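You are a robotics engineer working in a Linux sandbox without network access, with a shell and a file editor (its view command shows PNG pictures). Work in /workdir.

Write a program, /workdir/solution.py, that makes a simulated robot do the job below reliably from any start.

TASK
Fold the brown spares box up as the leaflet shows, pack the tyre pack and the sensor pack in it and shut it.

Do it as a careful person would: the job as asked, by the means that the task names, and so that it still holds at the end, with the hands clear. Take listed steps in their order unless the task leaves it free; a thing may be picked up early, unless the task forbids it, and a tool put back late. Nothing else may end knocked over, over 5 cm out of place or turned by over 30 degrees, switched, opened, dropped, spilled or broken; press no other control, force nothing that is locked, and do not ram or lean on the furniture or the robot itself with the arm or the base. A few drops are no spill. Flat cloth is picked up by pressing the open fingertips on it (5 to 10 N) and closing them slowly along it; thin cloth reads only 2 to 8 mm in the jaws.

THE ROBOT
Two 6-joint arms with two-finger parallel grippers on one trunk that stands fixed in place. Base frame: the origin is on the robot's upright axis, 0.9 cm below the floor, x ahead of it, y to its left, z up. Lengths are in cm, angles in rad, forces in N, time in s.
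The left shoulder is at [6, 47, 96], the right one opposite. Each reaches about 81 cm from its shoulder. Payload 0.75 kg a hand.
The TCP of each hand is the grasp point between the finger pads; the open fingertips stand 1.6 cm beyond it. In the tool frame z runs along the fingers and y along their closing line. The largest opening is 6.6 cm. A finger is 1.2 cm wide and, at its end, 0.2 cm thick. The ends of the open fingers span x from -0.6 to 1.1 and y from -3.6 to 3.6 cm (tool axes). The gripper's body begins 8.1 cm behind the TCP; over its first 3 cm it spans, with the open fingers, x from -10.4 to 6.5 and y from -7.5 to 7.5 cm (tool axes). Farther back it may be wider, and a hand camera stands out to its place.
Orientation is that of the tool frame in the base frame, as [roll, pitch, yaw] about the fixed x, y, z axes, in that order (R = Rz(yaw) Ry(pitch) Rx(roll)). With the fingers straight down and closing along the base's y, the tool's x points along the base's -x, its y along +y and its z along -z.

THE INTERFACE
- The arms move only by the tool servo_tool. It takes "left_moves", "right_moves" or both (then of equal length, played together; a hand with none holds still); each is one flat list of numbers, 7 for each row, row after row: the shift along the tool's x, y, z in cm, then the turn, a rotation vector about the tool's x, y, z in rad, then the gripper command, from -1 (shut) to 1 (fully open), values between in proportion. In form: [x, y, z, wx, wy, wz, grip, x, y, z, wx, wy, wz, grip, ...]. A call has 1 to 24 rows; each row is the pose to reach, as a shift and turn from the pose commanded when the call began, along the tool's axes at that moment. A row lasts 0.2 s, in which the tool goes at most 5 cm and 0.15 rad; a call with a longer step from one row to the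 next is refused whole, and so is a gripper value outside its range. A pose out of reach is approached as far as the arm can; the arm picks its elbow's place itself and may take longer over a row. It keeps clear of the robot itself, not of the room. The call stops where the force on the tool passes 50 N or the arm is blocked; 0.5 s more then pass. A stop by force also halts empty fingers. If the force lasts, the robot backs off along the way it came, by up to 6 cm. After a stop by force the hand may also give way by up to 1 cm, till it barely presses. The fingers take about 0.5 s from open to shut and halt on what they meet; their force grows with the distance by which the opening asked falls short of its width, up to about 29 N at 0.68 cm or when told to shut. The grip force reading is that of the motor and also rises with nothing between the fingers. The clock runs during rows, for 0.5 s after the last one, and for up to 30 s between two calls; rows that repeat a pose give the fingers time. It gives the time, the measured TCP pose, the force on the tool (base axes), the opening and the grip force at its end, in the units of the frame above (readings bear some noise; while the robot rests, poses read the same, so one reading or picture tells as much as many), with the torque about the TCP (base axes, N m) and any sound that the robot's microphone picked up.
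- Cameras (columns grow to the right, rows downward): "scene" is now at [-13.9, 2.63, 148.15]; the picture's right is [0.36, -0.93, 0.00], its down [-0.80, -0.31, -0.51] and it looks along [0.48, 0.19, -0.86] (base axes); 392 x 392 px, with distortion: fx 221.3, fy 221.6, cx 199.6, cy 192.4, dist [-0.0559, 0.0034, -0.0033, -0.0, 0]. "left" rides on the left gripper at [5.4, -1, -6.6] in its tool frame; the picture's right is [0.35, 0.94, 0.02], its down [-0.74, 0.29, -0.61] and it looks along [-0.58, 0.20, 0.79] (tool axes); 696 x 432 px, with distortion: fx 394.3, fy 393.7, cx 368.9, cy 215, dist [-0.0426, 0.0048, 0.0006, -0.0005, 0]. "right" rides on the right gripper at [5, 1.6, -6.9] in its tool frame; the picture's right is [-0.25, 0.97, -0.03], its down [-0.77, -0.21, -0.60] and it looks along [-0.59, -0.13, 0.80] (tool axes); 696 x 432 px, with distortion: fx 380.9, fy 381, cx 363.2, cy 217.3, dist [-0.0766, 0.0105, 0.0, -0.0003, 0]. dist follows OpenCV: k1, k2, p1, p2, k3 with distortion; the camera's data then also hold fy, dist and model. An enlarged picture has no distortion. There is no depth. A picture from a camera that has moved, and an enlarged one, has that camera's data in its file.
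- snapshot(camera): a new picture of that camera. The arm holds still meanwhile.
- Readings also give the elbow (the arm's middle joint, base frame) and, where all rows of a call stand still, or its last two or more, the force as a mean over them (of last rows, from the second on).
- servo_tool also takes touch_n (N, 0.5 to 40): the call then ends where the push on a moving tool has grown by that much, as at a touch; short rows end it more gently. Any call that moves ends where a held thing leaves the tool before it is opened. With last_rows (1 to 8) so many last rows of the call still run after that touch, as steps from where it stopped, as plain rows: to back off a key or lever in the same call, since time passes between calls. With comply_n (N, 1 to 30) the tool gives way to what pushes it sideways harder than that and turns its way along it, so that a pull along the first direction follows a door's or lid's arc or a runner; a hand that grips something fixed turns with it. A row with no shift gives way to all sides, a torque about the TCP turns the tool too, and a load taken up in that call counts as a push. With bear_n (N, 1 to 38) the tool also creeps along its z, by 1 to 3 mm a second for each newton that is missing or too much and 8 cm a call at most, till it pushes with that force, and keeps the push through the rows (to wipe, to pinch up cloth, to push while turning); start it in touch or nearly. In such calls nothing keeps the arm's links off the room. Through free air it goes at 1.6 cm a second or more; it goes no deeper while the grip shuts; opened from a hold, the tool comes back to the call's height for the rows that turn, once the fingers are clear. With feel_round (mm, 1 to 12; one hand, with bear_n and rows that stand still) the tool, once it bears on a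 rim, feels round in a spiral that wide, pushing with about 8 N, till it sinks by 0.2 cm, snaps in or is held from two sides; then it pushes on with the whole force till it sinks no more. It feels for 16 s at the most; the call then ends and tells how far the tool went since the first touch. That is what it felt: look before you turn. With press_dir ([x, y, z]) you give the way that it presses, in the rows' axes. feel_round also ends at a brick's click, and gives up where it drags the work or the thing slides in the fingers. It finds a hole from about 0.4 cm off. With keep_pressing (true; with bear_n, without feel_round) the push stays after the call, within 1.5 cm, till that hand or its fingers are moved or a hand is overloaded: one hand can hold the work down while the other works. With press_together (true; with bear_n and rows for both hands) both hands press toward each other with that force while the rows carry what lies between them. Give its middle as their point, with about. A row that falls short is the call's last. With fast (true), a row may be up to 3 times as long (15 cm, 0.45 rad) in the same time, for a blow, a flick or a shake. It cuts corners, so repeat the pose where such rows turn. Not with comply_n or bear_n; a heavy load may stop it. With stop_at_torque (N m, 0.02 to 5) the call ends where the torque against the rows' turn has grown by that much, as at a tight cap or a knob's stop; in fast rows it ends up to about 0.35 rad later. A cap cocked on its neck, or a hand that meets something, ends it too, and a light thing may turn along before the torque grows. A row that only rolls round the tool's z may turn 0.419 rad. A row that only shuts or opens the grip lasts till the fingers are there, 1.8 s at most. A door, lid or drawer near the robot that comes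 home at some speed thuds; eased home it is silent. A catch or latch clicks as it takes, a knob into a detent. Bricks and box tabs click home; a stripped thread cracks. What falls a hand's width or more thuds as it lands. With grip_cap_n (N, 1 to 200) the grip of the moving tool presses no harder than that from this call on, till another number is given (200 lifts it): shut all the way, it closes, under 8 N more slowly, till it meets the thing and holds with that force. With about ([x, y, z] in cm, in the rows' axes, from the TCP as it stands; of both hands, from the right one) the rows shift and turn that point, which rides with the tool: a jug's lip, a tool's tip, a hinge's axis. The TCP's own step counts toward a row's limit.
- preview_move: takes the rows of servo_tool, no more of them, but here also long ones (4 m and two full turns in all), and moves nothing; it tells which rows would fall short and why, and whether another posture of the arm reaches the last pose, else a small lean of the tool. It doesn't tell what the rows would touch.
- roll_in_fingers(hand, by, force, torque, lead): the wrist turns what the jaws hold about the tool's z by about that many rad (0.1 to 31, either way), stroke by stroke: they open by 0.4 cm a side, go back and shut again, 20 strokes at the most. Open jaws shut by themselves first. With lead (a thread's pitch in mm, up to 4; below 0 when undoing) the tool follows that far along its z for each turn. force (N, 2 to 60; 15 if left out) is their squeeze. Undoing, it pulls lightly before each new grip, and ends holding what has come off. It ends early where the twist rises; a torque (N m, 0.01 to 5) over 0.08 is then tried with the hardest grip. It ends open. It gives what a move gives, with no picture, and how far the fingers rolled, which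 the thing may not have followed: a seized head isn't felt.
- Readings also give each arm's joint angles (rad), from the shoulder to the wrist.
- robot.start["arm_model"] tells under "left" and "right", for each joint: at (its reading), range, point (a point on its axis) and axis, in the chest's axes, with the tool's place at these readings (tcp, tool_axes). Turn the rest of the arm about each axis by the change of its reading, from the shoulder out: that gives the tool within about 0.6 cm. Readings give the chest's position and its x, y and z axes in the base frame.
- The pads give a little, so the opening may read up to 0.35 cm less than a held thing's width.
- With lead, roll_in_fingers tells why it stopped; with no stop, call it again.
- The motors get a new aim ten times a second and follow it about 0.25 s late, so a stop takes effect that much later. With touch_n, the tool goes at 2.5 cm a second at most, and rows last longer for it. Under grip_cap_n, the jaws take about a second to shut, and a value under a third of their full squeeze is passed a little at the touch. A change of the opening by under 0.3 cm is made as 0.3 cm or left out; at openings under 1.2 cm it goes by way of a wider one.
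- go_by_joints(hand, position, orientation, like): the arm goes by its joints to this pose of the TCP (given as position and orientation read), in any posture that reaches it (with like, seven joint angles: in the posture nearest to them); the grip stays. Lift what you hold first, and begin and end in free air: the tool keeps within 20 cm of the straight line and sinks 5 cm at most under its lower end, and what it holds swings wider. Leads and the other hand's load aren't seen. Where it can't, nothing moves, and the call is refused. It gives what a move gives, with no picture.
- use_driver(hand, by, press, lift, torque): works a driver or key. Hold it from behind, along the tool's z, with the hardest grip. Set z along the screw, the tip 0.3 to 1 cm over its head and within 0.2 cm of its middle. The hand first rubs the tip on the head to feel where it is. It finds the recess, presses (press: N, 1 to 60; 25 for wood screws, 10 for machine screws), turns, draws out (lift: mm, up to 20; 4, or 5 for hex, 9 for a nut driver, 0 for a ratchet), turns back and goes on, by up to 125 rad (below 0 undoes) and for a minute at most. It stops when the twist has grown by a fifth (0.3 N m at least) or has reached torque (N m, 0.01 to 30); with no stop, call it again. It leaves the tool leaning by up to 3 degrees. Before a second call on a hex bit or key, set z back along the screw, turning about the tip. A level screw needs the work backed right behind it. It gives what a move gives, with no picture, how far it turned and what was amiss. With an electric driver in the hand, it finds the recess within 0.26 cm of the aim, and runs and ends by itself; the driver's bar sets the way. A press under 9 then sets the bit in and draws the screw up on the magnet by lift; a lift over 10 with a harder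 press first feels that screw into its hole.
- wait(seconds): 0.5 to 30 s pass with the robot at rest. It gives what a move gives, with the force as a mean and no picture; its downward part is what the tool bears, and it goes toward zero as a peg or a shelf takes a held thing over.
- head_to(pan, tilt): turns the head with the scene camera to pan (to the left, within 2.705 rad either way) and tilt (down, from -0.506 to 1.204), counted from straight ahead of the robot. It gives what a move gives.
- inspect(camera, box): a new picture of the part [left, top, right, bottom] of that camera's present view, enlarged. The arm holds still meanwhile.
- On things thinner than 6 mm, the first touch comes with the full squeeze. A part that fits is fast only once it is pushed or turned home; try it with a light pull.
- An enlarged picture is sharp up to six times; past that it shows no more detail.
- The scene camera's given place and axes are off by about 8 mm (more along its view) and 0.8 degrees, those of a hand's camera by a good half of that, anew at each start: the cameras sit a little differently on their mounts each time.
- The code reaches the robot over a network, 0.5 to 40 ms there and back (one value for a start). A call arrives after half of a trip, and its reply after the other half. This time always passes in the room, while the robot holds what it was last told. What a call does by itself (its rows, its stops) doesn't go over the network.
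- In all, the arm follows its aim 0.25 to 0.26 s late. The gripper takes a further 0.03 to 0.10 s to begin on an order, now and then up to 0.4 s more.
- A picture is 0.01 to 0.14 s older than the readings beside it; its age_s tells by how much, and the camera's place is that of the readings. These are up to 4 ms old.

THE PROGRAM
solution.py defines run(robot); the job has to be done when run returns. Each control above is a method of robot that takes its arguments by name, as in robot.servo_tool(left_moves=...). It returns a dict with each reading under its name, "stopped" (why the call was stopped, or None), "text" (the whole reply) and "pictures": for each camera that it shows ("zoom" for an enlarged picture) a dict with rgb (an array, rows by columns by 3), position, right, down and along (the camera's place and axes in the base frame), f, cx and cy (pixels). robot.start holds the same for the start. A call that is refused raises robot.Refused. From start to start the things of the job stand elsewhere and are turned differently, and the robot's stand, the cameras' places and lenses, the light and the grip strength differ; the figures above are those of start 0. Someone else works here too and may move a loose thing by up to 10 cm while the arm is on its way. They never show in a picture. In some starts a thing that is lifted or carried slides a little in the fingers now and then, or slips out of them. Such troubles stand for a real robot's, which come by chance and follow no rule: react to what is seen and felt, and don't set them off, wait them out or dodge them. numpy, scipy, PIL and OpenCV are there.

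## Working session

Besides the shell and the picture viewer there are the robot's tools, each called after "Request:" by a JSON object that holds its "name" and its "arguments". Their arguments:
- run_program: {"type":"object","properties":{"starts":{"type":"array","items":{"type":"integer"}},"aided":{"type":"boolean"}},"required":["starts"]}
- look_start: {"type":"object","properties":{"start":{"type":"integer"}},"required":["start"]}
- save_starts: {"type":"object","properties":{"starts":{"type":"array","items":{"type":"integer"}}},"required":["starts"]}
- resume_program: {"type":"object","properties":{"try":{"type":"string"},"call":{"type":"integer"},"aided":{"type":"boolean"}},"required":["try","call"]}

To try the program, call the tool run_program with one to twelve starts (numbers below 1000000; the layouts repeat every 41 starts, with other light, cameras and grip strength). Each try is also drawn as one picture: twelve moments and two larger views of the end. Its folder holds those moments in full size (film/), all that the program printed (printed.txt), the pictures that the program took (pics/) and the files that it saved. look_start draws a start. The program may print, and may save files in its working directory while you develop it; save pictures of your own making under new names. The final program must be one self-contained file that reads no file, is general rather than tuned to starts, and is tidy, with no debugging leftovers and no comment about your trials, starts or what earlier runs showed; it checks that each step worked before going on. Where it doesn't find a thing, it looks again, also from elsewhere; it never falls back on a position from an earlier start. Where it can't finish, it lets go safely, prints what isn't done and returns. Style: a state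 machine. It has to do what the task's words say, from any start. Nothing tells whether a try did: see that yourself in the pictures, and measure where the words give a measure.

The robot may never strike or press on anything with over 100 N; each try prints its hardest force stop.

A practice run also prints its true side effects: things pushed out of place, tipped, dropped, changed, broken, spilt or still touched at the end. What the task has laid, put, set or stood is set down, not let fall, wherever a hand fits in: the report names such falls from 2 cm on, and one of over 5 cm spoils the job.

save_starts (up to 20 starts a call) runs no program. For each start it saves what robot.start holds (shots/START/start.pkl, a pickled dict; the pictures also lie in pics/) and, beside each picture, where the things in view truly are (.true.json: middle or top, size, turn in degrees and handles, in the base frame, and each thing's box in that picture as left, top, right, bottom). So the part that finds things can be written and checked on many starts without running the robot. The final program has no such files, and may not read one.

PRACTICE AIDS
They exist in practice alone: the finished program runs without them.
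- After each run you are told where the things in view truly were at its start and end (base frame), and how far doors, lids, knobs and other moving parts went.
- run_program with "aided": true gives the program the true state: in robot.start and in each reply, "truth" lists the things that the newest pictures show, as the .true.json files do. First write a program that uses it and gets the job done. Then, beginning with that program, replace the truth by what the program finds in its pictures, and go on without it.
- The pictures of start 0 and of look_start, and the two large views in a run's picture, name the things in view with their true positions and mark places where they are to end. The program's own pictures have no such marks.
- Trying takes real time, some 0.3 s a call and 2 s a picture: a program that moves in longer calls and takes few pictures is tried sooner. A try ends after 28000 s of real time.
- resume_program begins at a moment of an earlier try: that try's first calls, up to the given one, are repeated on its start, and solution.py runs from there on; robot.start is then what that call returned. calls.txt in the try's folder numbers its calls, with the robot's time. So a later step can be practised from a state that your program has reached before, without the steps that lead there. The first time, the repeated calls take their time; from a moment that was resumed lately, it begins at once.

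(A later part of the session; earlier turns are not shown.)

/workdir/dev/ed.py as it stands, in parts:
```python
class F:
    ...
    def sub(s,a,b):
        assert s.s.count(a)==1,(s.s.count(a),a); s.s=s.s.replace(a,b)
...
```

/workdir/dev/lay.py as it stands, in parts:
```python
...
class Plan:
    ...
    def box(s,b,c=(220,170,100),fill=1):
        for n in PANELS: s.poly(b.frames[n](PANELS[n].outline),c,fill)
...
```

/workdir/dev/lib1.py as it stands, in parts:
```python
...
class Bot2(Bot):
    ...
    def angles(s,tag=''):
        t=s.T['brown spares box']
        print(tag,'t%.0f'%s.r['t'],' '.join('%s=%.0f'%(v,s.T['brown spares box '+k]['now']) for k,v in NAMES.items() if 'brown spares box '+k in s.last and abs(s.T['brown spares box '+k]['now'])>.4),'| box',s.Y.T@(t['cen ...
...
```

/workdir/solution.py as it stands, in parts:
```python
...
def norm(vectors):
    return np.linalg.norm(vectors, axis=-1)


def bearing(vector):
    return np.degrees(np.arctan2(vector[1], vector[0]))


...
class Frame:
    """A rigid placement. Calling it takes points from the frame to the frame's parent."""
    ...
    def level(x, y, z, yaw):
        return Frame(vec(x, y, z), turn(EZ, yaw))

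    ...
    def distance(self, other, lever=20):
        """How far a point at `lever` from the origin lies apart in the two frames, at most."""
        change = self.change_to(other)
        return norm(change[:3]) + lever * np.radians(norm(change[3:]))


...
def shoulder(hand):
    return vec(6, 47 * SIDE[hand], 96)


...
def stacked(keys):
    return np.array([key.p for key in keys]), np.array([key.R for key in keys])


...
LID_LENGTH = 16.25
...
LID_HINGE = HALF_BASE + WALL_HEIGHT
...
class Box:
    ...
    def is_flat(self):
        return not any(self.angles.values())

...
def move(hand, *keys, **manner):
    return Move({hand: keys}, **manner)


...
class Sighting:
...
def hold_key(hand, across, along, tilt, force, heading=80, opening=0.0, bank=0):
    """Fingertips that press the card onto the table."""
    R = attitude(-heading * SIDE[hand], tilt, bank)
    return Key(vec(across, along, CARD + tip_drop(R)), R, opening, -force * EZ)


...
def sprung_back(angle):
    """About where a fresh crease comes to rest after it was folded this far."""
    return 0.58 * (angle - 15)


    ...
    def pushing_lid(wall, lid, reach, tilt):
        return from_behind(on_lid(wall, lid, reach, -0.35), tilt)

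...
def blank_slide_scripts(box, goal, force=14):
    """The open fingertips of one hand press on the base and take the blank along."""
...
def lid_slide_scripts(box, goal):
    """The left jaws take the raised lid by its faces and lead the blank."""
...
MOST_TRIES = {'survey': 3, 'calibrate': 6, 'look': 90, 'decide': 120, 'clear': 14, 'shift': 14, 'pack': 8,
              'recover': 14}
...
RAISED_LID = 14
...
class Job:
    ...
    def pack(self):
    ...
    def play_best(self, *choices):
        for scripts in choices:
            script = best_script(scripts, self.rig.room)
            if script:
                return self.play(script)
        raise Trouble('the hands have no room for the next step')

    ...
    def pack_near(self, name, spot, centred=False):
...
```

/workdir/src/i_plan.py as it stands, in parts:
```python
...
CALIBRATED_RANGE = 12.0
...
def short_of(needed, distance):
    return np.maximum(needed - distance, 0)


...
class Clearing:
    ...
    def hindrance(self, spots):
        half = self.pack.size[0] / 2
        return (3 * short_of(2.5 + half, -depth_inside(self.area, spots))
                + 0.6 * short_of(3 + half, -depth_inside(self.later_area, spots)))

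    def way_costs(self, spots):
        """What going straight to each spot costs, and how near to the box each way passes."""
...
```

```bash
cd /workdir && cat src/j_job*
```

```text
# ---------------------------------------------------------------- the job

@dataclass
class Creasing:
    """How far and how long a kind of crease is overfolded, to rest between `least` and `aim`."""
    least: float
    aim: float
    top: float
    dwell: float

    def learn(self, rest):
        wanted = self.top + np.clip((self.aim - rest) / 0.7, -12, 16)
        self.top = min(wanted, 168)
        self.dwell = min(self.dwell + 2 * (wanted - self.top), 30)


SIDES = [f'{side} side' for side in ACROSS]
FRONT_EARS = [f'{side} front ear' for side in ACROSS]
BACK_EARS = [f'{side} back ear' for side in ACROSS]
WINGS = [f'{side} wing' for side in ACROSS]
MOST_TRIES = {'survey': 3, 'calibrate': 6, 'look': 90, 'decide': 120, 'clear': 14, 'shift': 14, 'pack': 8,
              'recover': 14}
MOST_TRIES_PER_FOLD = 6
FAILED_FITS = (ValueError, IndexError, cv2.error)
RAISED_LID = 14
SPRUNG_OPEN = {'front wall': 36, 'wall top': 62, 'inner wall': 30}
HEAD_TILT = 0.98


class Job:
    """The state machine. Each state is a method that does its part and returns the next state."""

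    def __init__(self, robot):
        self.rig = Rig(robot)
        self.pan = self.box = self.planner = self.calibrated_at = None
        self.goal = self.work_area = self.later_area = self.fold_name = self.pack_name = self.taken_at = None
        self.packs, self.expected, self.tries = {}, {}, Counter()
        self.locked, self.shifts_in_a_row, self.doubted_place = False, 0, BASE
        self.creasing = {'side': Creasing(82, 87, 150, 12), 'front ear': Creasing(76, 85, 146, 6),
                         'back ear': Creasing(87, 92, 153, 10), 'wing': Creasing(87, 93, 156, 8),
                         'flap': Creasing(44, 55, 116, 0.5)}

    def run(self):
        state = self.survey
        while state:
            try:
                self.count_try(state.__name__)
                state = state()
            except (Trouble, *FAILED_FITS) as trouble:
                print(f'{state.__name__}: {trouble}')
                state = self.recover
            except GiveUp as reason:
                state = self.give_up(reason)

    def count_try(self, state):
        name = self.fold_name if state == 'fold' else state
        self.tries[name] += 1
        if self.tries[name] > MOST_TRIES.get(name, MOST_TRIES_PER_FOLD):
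            raise GiveUp(f'"{name}" was tried too often')

    # -- what is known

    def is_rolled(self):
        angles = self.box.angles
        return angles['front wall'] > 78 and angles['wall top'] + angles['inner wall'] > 155

    def is_folded(self, name):
        angles, panel = self.box.angles, name.removesuffix(' lift')
        if self.is_rolled() and panel in (*SIDES, *FRONT_EARS, 'front wall', 'front', 'roll'):
            return True
        if panel in SIDES and any(angles[ear] > 30 for ear in carried_by(panel)[1:]):
            return True
        if name == 'back wall lift' and angles['flap'] > 30:
            return True
        if panel != name and panel in WINGS:
            comes_with_side = angles[panel.replace('wing', 'side')] < 12
            return comes_with_side or angles[panel] > (20 if self.tries[panel] else 5)
        if panel != name:
            return angles[panel] > 12
        if name in BACK_EARS and not self.is_folded('lock'):
            return angles[name] > 60
        if self.creasing_of(name):
            return angles[name] >= self.creasing_of(name).least - 2 * max(self.tries[name] - 2, 0)
        return {'lid': True,
                'front': angles['front wall'] > 13 and angles['wall top'] + angles['inner wall'] > 45,
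                'roll': False,
                'lock': self.locked and self.is_rolled(),
                'back wall': angles['back wall'] > 42 - 4 * self.tries[name],
                'shut': angles['back wall'] > 80 and angles['back wall'] + angles['lid'] > 176}[name]

    def creasing_of(self, name):
        return self.creasing.get(name.removeprefix('near ').removeprefix('far '))

    def folds_left(self):
        folds = [name for name in FOLDS if not self.is_folded(name)]
        lid_is_low = self.box.angles['back wall'] + self.box.angles['lid'] < RAISED_LID
        return ['lid', *folds] if lid_is_low and folds[0].endswith('lift') else folds

    def is_packed(self, name):
        """Whether a pack lies in the tray, clear of the walls and, if it can be helped, of the other's seat."""
        if name not in self.packs:
            return False
        corners = self.box.place.local(self.packs[name].corners())[:, :2]
        in_own_half = (corners[:, 0] * np.sign(PACK_SEATS[name].p[0])).min() > -1
        return abs(corners).max() < HALF_BASE - 1 and (in_own_half or not self.is_free(self.packs[name]))

    def packs_outside(self):
        return {name: pack for name, pack in self.packs.items()
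                if abs(self.box.place.local(pack.place.p)[:2]).max() > HALF_BASE}

    def is_free(self, pack):
        """Whether the open fingers have room on both sides of a pack."""
        fingers, card = pack.place(np.outer((-0.5, 0.5), FULL_OPENING * EY)), self.box.rims()[0]
        raised = card[card[:, 2] > self.rig.room.height + CARD]
        return ((norm((raised[:, None] - fingers)[..., :2]) > 2.5).all()
                and all(depth_inside(hull_of(other.corners()), fingers).max() < -1.2
                        for other in self.packs.values() if other is not pack))

    # -- states

    def survey(self):
        """Finds the blank, the table and the leaflet, to a few cm."""
        rig, height = self.rig, PLATFORM_TOP - 9
        rig.park()
        self.pan = (0.1, 0.3, -0.05)[self.tries['survey'] - 1]
        rig.call('head_to', pan=self.pan, tilt=HEAD_TILT)
        blank = search_box(rig.look_around(), Box(Frame.level(42, 12, height, 0)), reach=32, swing=50)
        self.tie_scene_to(fit_box(rig.overview, blank)[0])
        return self.calibrate

    def calibrate(self):
        """Ties the arms and all three cameras to the blank, which also tells the table's height."""
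        blank = calibrate_arms(self.rig, self.box)
        self.check_box_unmoved()
        self.tie_scene_to(blank)
        self.planner, self.calibrated_at = Planner(self.rig.room), blank.place
        return self.look

    def look(self):
        """With the hands out of the way, measures the box and the packs."""
        self.rig.park()
        self.see_box()
        if self.box.angles['back wall'] + self.box.angles['lid'] < 100:
            self.see_packs()
        return self.decide

    def decide(self):
        folds = self.folds_left()
        if 'shut' not in folds:
            print('The box is folded, packed and shut.')
            return None
        self.fold_name, outside = folds[0], self.packs_outside()
        self.pack_name = next((name for name in PACK_SIZES if not self.is_packed(name)), None)
        if self.fold_name == 'shut' and self.pack_name:
            self.work_area = self.later_area = hull_of(self.box.rims()[0])
            return self.pack
        self.goal = self.planner.place_for(folds, self.box, self.shifts_in_a_row)
        self.work_area = self.planner.area_for(folds[:1], way_between(self.box.place, self.goal, 5))
        self.later_area = self.planner.area_for(folds[:-1] or folds, [self.goal])
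        borne = np.interp(self.tries['clear'], (2, 5, 8, 10), (-1, 1.5, 3, 30))
        in_the_way = [name for name, pack in outside.items()
                      if depth_inside(self.work_area, pack.corners()).max() > borne]
        if in_the_way:
            self.pack_name = min(in_the_way, key=lambda name: outside[name].place.p[1])
            return self.clear
        if self.goal is not self.box.place:
            return self.shift
        if self.box.is_flat() and self.box.place.distance(self.calibrated_at) > CALIBRATED_RANGE:
            return self.calibrate
        return self.fold

    def clear(self):
        """Brings a pack to where it is out of the way and easy to take; pushes it, if it can't be taken."""
        pack = self.packs[self.pack_name]
        others = [other for other in self.packs_outside().values() if other is not pack]
        clearing = Clearing(self.rig.room, self.box, pack, others, self.work_area, self.later_area)
        seats = clearing.seats_to_carry_to() if self.is_free(pack) else []
        choices = [*(list(carrying_scripts(pack, seat, OVER_CARD)) for seat in seats),
                   *(list(pack_push_scripts(pack, spot)) for spot in clearing.spots_to_push_to())]
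        self.play_best(*(sparing(self.box, scripts) for scripts in choices[:10]), *choices)
        return self.look

    def shift(self):
        """Slides the box to where both arms can work on it."""
        box, goals = self.box, way_between(self.goal, self.box.place, 4)[:-1]
        self.shifts_in_a_row += 1
        if self.is_rolled():
            self.play_best(tray_slide_scripts(box, self.goal))
        else:
            self.play_best(*(lid_slide_scripts(box, goal) for goal in goals if box.angles['lid'] >= RAISED_LID),
                           *(blank_slide_scripts(box, goal) for goal in goals))
        return self.look

    def fold(self):
        name, creasing = self.fold_name, self.creasing_of(self.fold_name)
        manner = dict(top=creasing.top, dwell=creasing.dwell) if creasing else {}
        if name == 'roll':
            self.rig.clicks = 0
        self.expected, self.shifts_in_a_row = SPRUNG_OPEN if name == 'lock' else FOLDS[name].leaves, 0
        self.play_best(placed(script, self.box.place)
                       for script in FOLDS[name].scripts(self.box.angles, **manner))
        self.locked = self.rig.clicks >= TABS or self.tries['lock'] >= 3
        self.look()
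        if creasing and self.box.angles[name] > 0.6 * creasing.aim:
            creasing.learn(self.box.angles[name])
        return self.decide

    def pack(self):
        if self.pack_name not in self.packs:
            raise GiveUp(f'the {self.pack_name} is nowhere to be seen')
        pack, seat = self.packs[self.pack_name], self.box.place @ PACK_SEATS[self.pack_name]
        scripts = sparing(self.box, carrying_scripts(pack, seat, OVER_WALLS))
        script = self.is_free(pack) and best_script(scripts, self.rig.room)
        if not script:
            return self.clear
        self.play(script)
        self.packs[self.pack_name] = replace(pack, place=seat)
        return self.look

    def recover(self):
        self.let_go()
        return self.look if self.planner else self.survey

    def give_up(self, reason):
        self.let_go()
        left = self.folds_left() + [name for name in PACK_SIZES if not self.is_packed(name)] \
            if self.planner else ['everything']
        print(f'Stopped, because {reason}. Not done: {", ".join(left)}.')

    # -- parts of the states

    def play(self, script):
        self.rig.play(script, self)
        self.taken_at = None

    def play_best(self, *choices):
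        for scripts in choices:
            script = best_script(scripts, self.rig.room)
            if script:
                return self.play(script)
        raise Trouble('the hands have no room for the next step')

    def let_go(self):
        with suppress(Trouble):
            self.put_pack_back()
        for hand in SIDE:
            if self.planner and not self.rig.is_parked(hand):
                with suppress(Trouble):
                    self.rig.back_off(hand)
        with suppress(Trouble):
            self.rig.park()

    def holds_pack(self):
        return abs(self.rig.tips('right').opening - self.packs[self.pack_name].size[1]) < 1

    def put_pack_back(self):
        """Sets a pack that is still in the fingers down where it was taken."""
        rig, taken_at, self.taken_at = self.rig, self.taken_at, None
        if taken_at:
            rig.call('wait', seconds=1.5)
            if self.holds_pack():
                way = [key.raised_to(rig.room.height + OVER_WALLS + 1).opened(0)
                       for key in (rig.start_afresh('right'), taken_at)]
                rig.follow(move('right', *way, taken_at, grip=PACK_GRIP))

    def tie_scene_to(self, blank):
        """Corrects the scene camera so that it shows the flat blank at this place."""
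        rig = self.rig
        picture = rig.look_at(blank.rims()[0], 5)
        given = picture.camera
        locate_camera(picture, blank)
        rig.scene_error @= given.inverse() @ picture.camera
        rig.card_colours['scene'] = card_colour(picture, blank)
        self.box, rig.room = blank, find_room(rig.look_around(), blank)

    def see_box(self):
        """Finds the box by the panels that the last work left alone, then measures its creases."""
        rig, box, agreement = self.rig, self.box, 0
        doubtful = {carried for name in self.expected for carried in carried_by(name)}
        sure = [name for name in PANELS if name not in doubtful]

        def look_at(box):
            return rig.look_at(np.r_[box.rims()[0], box.folded(self.expected).rims()[0]], 3)

        picture, likely = look_at(box), box.folded(self.expected)
        with suppress(Trouble):
            likely, agreement = fit_box(picture, likely, sure)
        if agreement < 0.7:
            likely = search_box(rig.look_around(), likely, 40, 50, sure)
            picture = look_at(box.at(likely.place))
            likely = fit_box(picture, search_box(picture, likely, 4, 4, sure), sure)[0]
        box = fit_creases(picture, rig.card_colours['scene'], box.at(likely.place), self.expected)
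        box, agreement = fit_box(picture, box)
        if agreement < 0.5:
            raise Trouble('the box does not look as expected')
        self.box, self.expected = box, {}

    def see_packs(self):
        """Looks for each pack where it was, then all over the table, then with the head turned."""
        rig = self.rig
        for name in PACK_SIZES:
            last = self.packs.pop(name, None)
            pack = last and self.pack_near(name, last.place.p) or self.pack_in_view(name)
            if pack is None:
                for aside in (-0.6, 0.6, 0):
                    rig.call('head_to', pan=self.pan + aside, tilt=HEAD_TILT)
                    rig.look_around()
                    pack = pack or self.pack_in_view(name, 60 * aside)
            if pack:
                self.packs[name] = pack

    def pack_in_view(self, name, middle=-18):
        room, tried = self.rig.room, []
        picture = self.rig.look_at(vec(44, middle, room.height)[None], 30)
        cover_raised_card(picture, self.box)
        for strength in COLOUR_STRENGTHS:
            for patch in pack_patches(picture, name, self.rig.card_colours['scene'], strength):
                spot = picture.on_level(patch, room.height + 1).mean(0)
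                if depth_inside(room.table, spot) > -10 and all(norm(spot - other) > 3 for other in tried):
                    tried.append(spot)
                    pack = self.pack_near(name, spot)
                    if pack:
                        return pack

    def pack_near(self, name, spot, centred=False):
        picture, room = self.rig.look_at(spot[None], 11), self.rig.room
        cover_raised_card(picture, self.box)
        fits = [fit_pack(picture, patch, name, room.height) for strength in COLOUR_STRENGTHS
                for patch in pack_patches(picture, name, self.rig.card_colours['scene'], strength)[:1]]
        misfit, pack = min(fits, key=lambda fit: fit[0], default=(np.inf, None))
        if misfit < 3 and room.off_leaflet(pack.place.p) > 0:
            return pack if centred or norm(pack.place.p - spot) < 4 else self.pack_near(name, pack.place.p, True)

    # -- checks within scripts

    def check_box_unmoved(self):
        picture = self.rig.look_at(self.box.rims()[0], 3)
        self.rig.cover_arms(picture)
        box, agreement = fit_box(picture, self.box)
        if agreement < 0.45 or box.place.distance(self.box.place) > 1.1:
            raise Trouble('the box has moved')

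    def check_pack_unmoved(self):
        """By the hand's camera; a place that the head's camera has confirmed since a doubt is trusted."""
        picture, pack = self.rig.look_from('right')[0], self.packs[self.pack_name]
        outline = hull_of(picture.project(pack.corners()))
        scale = norm(pack.place.p - picture.camera.p) / picture.focal[0]
        depths = [scale * depth_inside(outline, patch) for patch in
                  pack_patches(picture, self.pack_name, self.rig.card_colours['right'], COLOUR_STRENGTHS[1])]
        depths = [depth for depth in depths if depth.max() > 0]
        agrees = depths and np.percentile(np.concatenate(depths), 10) > -0.8
        if not agrees and norm(pack.place.p - self.doubted_place.p) > 0.5:
            self.doubted_place = pack.place
            raise Trouble(f'the {self.pack_name} has moved')

    def check_pack_held(self):
        if not self.holds_pack():
            raise Trouble(f'the {self.pack_name} is not in the fingers')
        self.taken_at = self.rig.arms['right'].key

    def check_wall_held(self):
        if not 0.4 < self.rig.tips('right').opening < 1.5:
            self.expected = SPRUNG_OPEN
            raise Trouble('the front wall is not in the fingers')


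def run(robot):
    Job(robot).run()
```

```bash
cd /workdir && sed -n 240,258p src/h_scripts.py; echo ...; sed -n 374,388p src/h_scripts.py; echo ...; sed -n 438,450p src/h_scripts.py; echo ...; sed -n 10,20p src/i_plan.py; echo ...; sed -n 124,134p src/i_plan.py; echo ...; sed -n 182,192p src/i_plan.py; cat dev/ed.py; cat dev/mk
```

```text
    return [*go_round('left', *on_flap(*now), FLAP_WIDTH - 1),
            move('left', clamping(now, 2.5), clamping(now, 1.3), clamping(now), still_rows=3),
            move('left', *leading(now, *way), dwell=dwell),
            move('left', *leading(way[-1], *way_back), clamping(rest), clamping(rest),
                 *[clamping(rest, 3.5)] * 3, clamping(rest, 3.5, 6))]


def back_lift_scripts(angles, dwell=12):
    hold = hold_key('right', 0, 1, 0, 20, 0, bank=15)
    for top in (72, 65):
        yield [*come_down('right', hold), UNMOVED,
               *led_by_flap(angles, [(top, 22, angles['flap'])], dwell, [(sprung_back(top), 26, angles['flap'])]),
               *go_up('right', hold)]


def flap_scripts(angles, top=114, dwell=0.5):
    rest = sprung_back(top)
    yield held_by_front(led_by_flap(angles, [(18, 8, angles['flap'] + 40), (18, 8, top)], dwell,
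                                    [(20, 12, rest + 20), (22, 20, rest)]))
...


def locking(force=23):
    """Pinches the rolled wall together and lets go while pushing down, which seats the tabs in their slots."""
    pinch, loose, steps = astride_front(1.3, 0), astride_front(1.5, 1.8), []
    pressed = pinch.pushing(0, 0, -force)
    for grip in (FULL_GRIP, 14, FULL_GRIP):
        step = partial(move, 'right', grip=grip, unless_clicked=True)
        steps += [step(pinch, still_rows=5), step(*[pressed] * 4, replace(pressed, opening=1.3), still_rows=3),
                  step(loose)]
    return [*steps, move('right', loose, astride_front(2.8, 3), astride_front(7, 3),
                         front_finger((0, -15, HOVER), opening=3), stride=2)]


def lock_scripts(angles):
...

    back_stop = from_behind((0, 9, 4.3), 65, 6)
    home = spanning((0, -10.2, 5.7), on_top(89.5), (0, 0, -3))
    yield [
        Fly('right', from_front(-14, HOVER, 45, 0)), Fly('left', from_behind((0, 30, 18), 45)), UNMOVED,
        move('right', from_front(-11, 4.3, 65, 6), from_front(-9, 4.3, 65, 6), stride=2.5, swing=7),
        move('left', from_behind((0, 26, 10), 70), from_behind((0, 17, 8.3), 76), stride=2, swing=7),
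        move('left', *(pushing_lid(*station) for station in (
            (50, 25, 4.5, 76), (70, 35, 4, 74), (90, 48, 4, 68), (90, 56, 4, 64), (90, 62, 6, 62))), stride=1),
        move('right', from_front(-13, 5, 60, 5.6), from_front(-14, 16, 25, 5.6, 60),
             tucking(60, 55, above=3.5), stride=2.5, swing=7),
        move('right', tucking(60, 55), tucking(65, 55), tucking(69, 55, (0, 0, -1))),
        move('left', from_behind((0, 4, 11), 65), from_behind((0, 12, 10), 65, 5),
...

@dataclass(frozen=True)
class Fold:
    """A stage of the folding: its scripts, the angles that it leaves, and a point that the card swings out to."""
    scripts: object
    leaves: dict
    swing: tuple = (0, 0, 0)


def folds_in_order():
    folds = {'lid': Fold(lid_scripts, {'lid': 33})}
...
        return script_costs(self.scripts[name], self.room, places).min(0) + unease(fits) + crowding

    def place_for(self, names, box, shifts_in_a_row):
        """Where the box should lie for the first of these folds, with few shifts for all of them."""
        origins, turns = stacked(self.places + [box.place])
        total = np.zeros(len(origins))
        for name in reversed(names):
            total = (np.r_[self.costs[name], self.cost(name, [box.place])]
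                     + np.minimum(total, total.min() + SHIFT_COST))
        distances = vec(*map(box.place.distance, self.places))
        total[:-1] += SHIFT_COST + shifts_in_a_row ** 2 / 2 + 0.03 * distances
...
        return cost, off_box

    def seats_to_carry_to(self):
        spots = level_grid((28.5, 66), (-56, 8), self.room.height, 1.5).reshape(-1, 3)
        spots = spots[norm(spots - self.pack.place.p) > 2]
        reach = reach_to('right', spots)
        cost = self.way_costs(spots)[0] + self.hindrance(spots) + 0.3 * short_of(reach, 48) + 2 * short_of(reach, 63)
        return [Frame.level(*spot, bearing(spot - shoulder('right'))) for spot in spots[np.argsort(cost)[:15:3]]]

    def spots_to_push_to(self):
        """The best spot in each direction that is any good; from there the pack can be carried on."""
class F:
    def __init__(s,n):
        import glob; s.p=(glob.glob(f'/workdir/src/{n}_*.py') or [f'/workdir/dev/{n}'])[0]; s.s=open(s.p).read()
    def __enter__(s): return s
    def __exit__(s,t,*a):
        if t is None: open(s.p,'w').write(s.s)
    def sub(s,a,b):
        assert s.s.count(a)==1,(s.s.count(a),a); s.s=s.s.replace(a,b)
    def between(s,a,b,new):
        i=s.s.index(a); j=s.s.index(b,i) if b else len(s.s); s.s=s.s[:i]+new+s.s[j:]
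#!/bin/bash
# mk: final program; mk dev [extra files]: with the development wrapper
cd /workdir; cat src/[a-y]_*.py > solution.py
if [ "$1" = dev ]; then shift; cd dev; cat z_dev.py "$@" >> ../solution.py; fi
python3 -c "compile(open('/workdir/solution.py').read(),'s','exec')"
```

```bash
cd /workdir/dev && python3 - <<'E'
from ed import F
with F('c') as f:
    f.sub("FLAP_HINGE = LID_HINGE + LID_LENGTH\n","")
with F('h') as f:
    f.sub("""    hold = hold_key('right', 0, 1, 0, 20, 0, bank=15)
    for top in (72, 65):""","""    hold, flap = hold_key('right', 0, 1, 0, 20, 0, bank=15), angles['flap']
    for top in (72, 65):""")
    f.sub("[(top, 22, angles['flap'])], dwell, [(sprung_back(top), 26, angles['flap'])]),","[(top, 22, flap)], dwell, [(sprung_back(top), 26, flap)]),")
    f.sub('"""Pinches the rolled wall together and lets go while pushing down, which seats the tabs in their slots."""','"""Pinches the rolled wall and lets go while pushing down, which seats the tabs in their slots."""')
    f.sub("""        move('left', *(pushing_lid(*station) for station in (
            (50, 25, 4.5, 76), (70, 35, 4, 74), (90, 48, 4, 68), (90, 56, 4, 64), (90, 62, 6, 62))), stride=1),
""","""        move('left', pushing_lid(50, 25, 4.5, 76), pushing_lid(70, 35, 4, 74), pushing_lid(90, 48, 4, 68),
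             pushing_lid(90, 56, 4, 64), pushing_lid(90, 62, 6, 62), stride=1),
""")
with F('i') as f:
    f.sub('"""A stage of the folding: its scripts, the angles that it leaves, and a point that the card swings out to."""','"""A stage of the folding: its scripts, the angles it leaves, and a point the card swings out to."""')
    f.sub("""        origins, turns = stacked(self.places + [box.place])
        total = np.zeros(len(origins))
""","""        total = np.zeros(len(self.places) + 1)
""")
    f.sub("""        cost = self.way_costs(spots)[0] + self.hindrance(spots) + 0.3 * short_of(reach, 48) + 2 * short_of(reach, 63)
        return [Frame.level(*spot, bearing(spot - shoulder('right'))) for spot in spots[np.argsort(cost)[:15:3]]]
""","""        stretch = 0.3 * short_of(reach, 48) + 2 * short_of(reach, 63)
        best = spots[np.argsort(self.way_costs(spots)[0] + self.hindrance(spots) + stretch)[:15:3]]
        return [Frame.level(*spot, bearing(spot - shoulder('right'))) for spot in best]
""")
with F('j') as f:
    f.sub('''"""Whether a pack lies in the tray, clear of the walls and, if it can be helped, of the other's seat."""''','''"""Whether a pack lies in the tray, off the walls and, if it can be helped, in its own half."""''')
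    f.sub("""            self.play_best(*(lid_slide_scripts(box, goal) for goal in goals if box.angles['lid'] >= RAISED_LID),
                           *(blank_slide_scripts(box, goal) for goal in goals))
""","""            by_lid = [lid_slide_scripts(box, goal) for goal in goals if box.angles['lid'] >= RAISED_LID]
            self.play_best(*by_lid, *(blank_slide_scripts(box, goal) for goal in goals))
""")
    f.sub("""            return pack if centred or norm(pack.place.p - spot) < 4 else self.pack_near(name, pack.place.p, True)
""","""            centred = centred or norm(pack.place.p - spot) < 4
            return pack if centred else self.pack_near(name, pack.place.p, centred=True)
""")
    f.sub("""        if self.box.is_flat() and self.box.place.distance(self.calibrated_at) > CALIBRATED_RANGE:
""","""        strayed = self.box.place.distance(self.calibrated_at) > CALIBRATED_RANGE
        if strayed and self.box.is_flat() and self.tries['calibrate'] < MOST_TRIES['calibrate']:
""")
E
sed -n 126,142p ../src/i_plan.py; ./mk; cd ..; python3 dev/lint.py; awk 'length>110' solution.py; wc -l solution.py; cd dev; timeout 500 python3 sim.py "range(2)" 0 | tail -20
```

```text
    def place_for(self, names, box, shifts_in_a_row):
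        """Where the box should lie for the first of these folds, with few shifts for all of them."""
        total = np.zeros(len(self.places) + 1)
        for name in reversed(names):
            total = (np.r_[self.costs[name], self.cost(name, [box.place])]
                     + np.minimum(total, total.min() + SHIFT_COST))
        distances = vec(*map(box.place.distance, self.places))
        total[:-1] += SHIFT_COST + shifts_in_a_row ** 2 / 2 + 0.03 * distances
        if box.is_flat():
            total[-1] += 0.5 * short_of(distances[total[:-1].argmin()], CALIBRATED_RANGE - 4)
        for index in np.argsort(total):
            if index == len(self.places) or self.can_slide(box, self.places[index]):
                return (self.places + [box.place])[index]

    def can_slide(self, box, goal):
        shape = box.place.local(box.rims()[0][::4])
        gaps = [self.room.off_leaflet(place(shape)).min() for place in way_between(box.place, goal, 8)]
unused arg roll_scripts angles
unused arg lock_scripts angles
unused arg back_wall_scripts angles
unused arg shut_scripts angles
2372 lines; >110: [1642] 111
['# How far each soft joint gives: per N m of weight, per N m of push, and to its own friction.', "# Outer corners of the gripper's body and the wrist, in tool axes from the fingertips.", '# Glare bleaches the card, so what is very bright counts as warm, too.', "# Summed over an area, this gives the drop in warmth across the area's outline.", '# -- what is known', '# -- states', '# -- parts of the states', '# -- checks within scripts']
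        steps += [step(pinch, still_rows=5), step(*[pressed] * 4, replace(pressed, opening=1.3), still_rows=3),
2371 solution.py
The box is folded, packed and shut.
1 0 4s Cs(30,-35) Ct(39,-41) [42 -12] [40 -2] P P
The box is folded, packed and shut.
0 0 5s Ct(62,-23) Ls(42,-4) Cs(60,-14) [40 -8] P P
```

```bash
cd /workdir/dev && python3 - <<'E'
from ed import F
with F('h') as f:
    f.sub("""        steps += [step(pinch, still_rows=5), step(*[pressed] * 4, replace(pressed, opening=1.3), still_rows=3),
                  step(loose)]""","""        steps += [step(pinch, still_rows=5),
                  step(*[pressed] * 4, replace(pressed, opening=1.3), still_rows=3), step(loose)]""")
E
./mk; cd ..; awk 'length>110' solution.py; cp -r src /tmp/src_111; df -h /workdir /tmp | cat; ls
```

```text
Filesystem      Size  Used Avail Use% Mounted on
/dev/vda        252G  6.9G   75G   9% /
/dev/vda        252G  6.9G   75G   9% /
dev
pics
runs
shots
solution.py
src
start0
```

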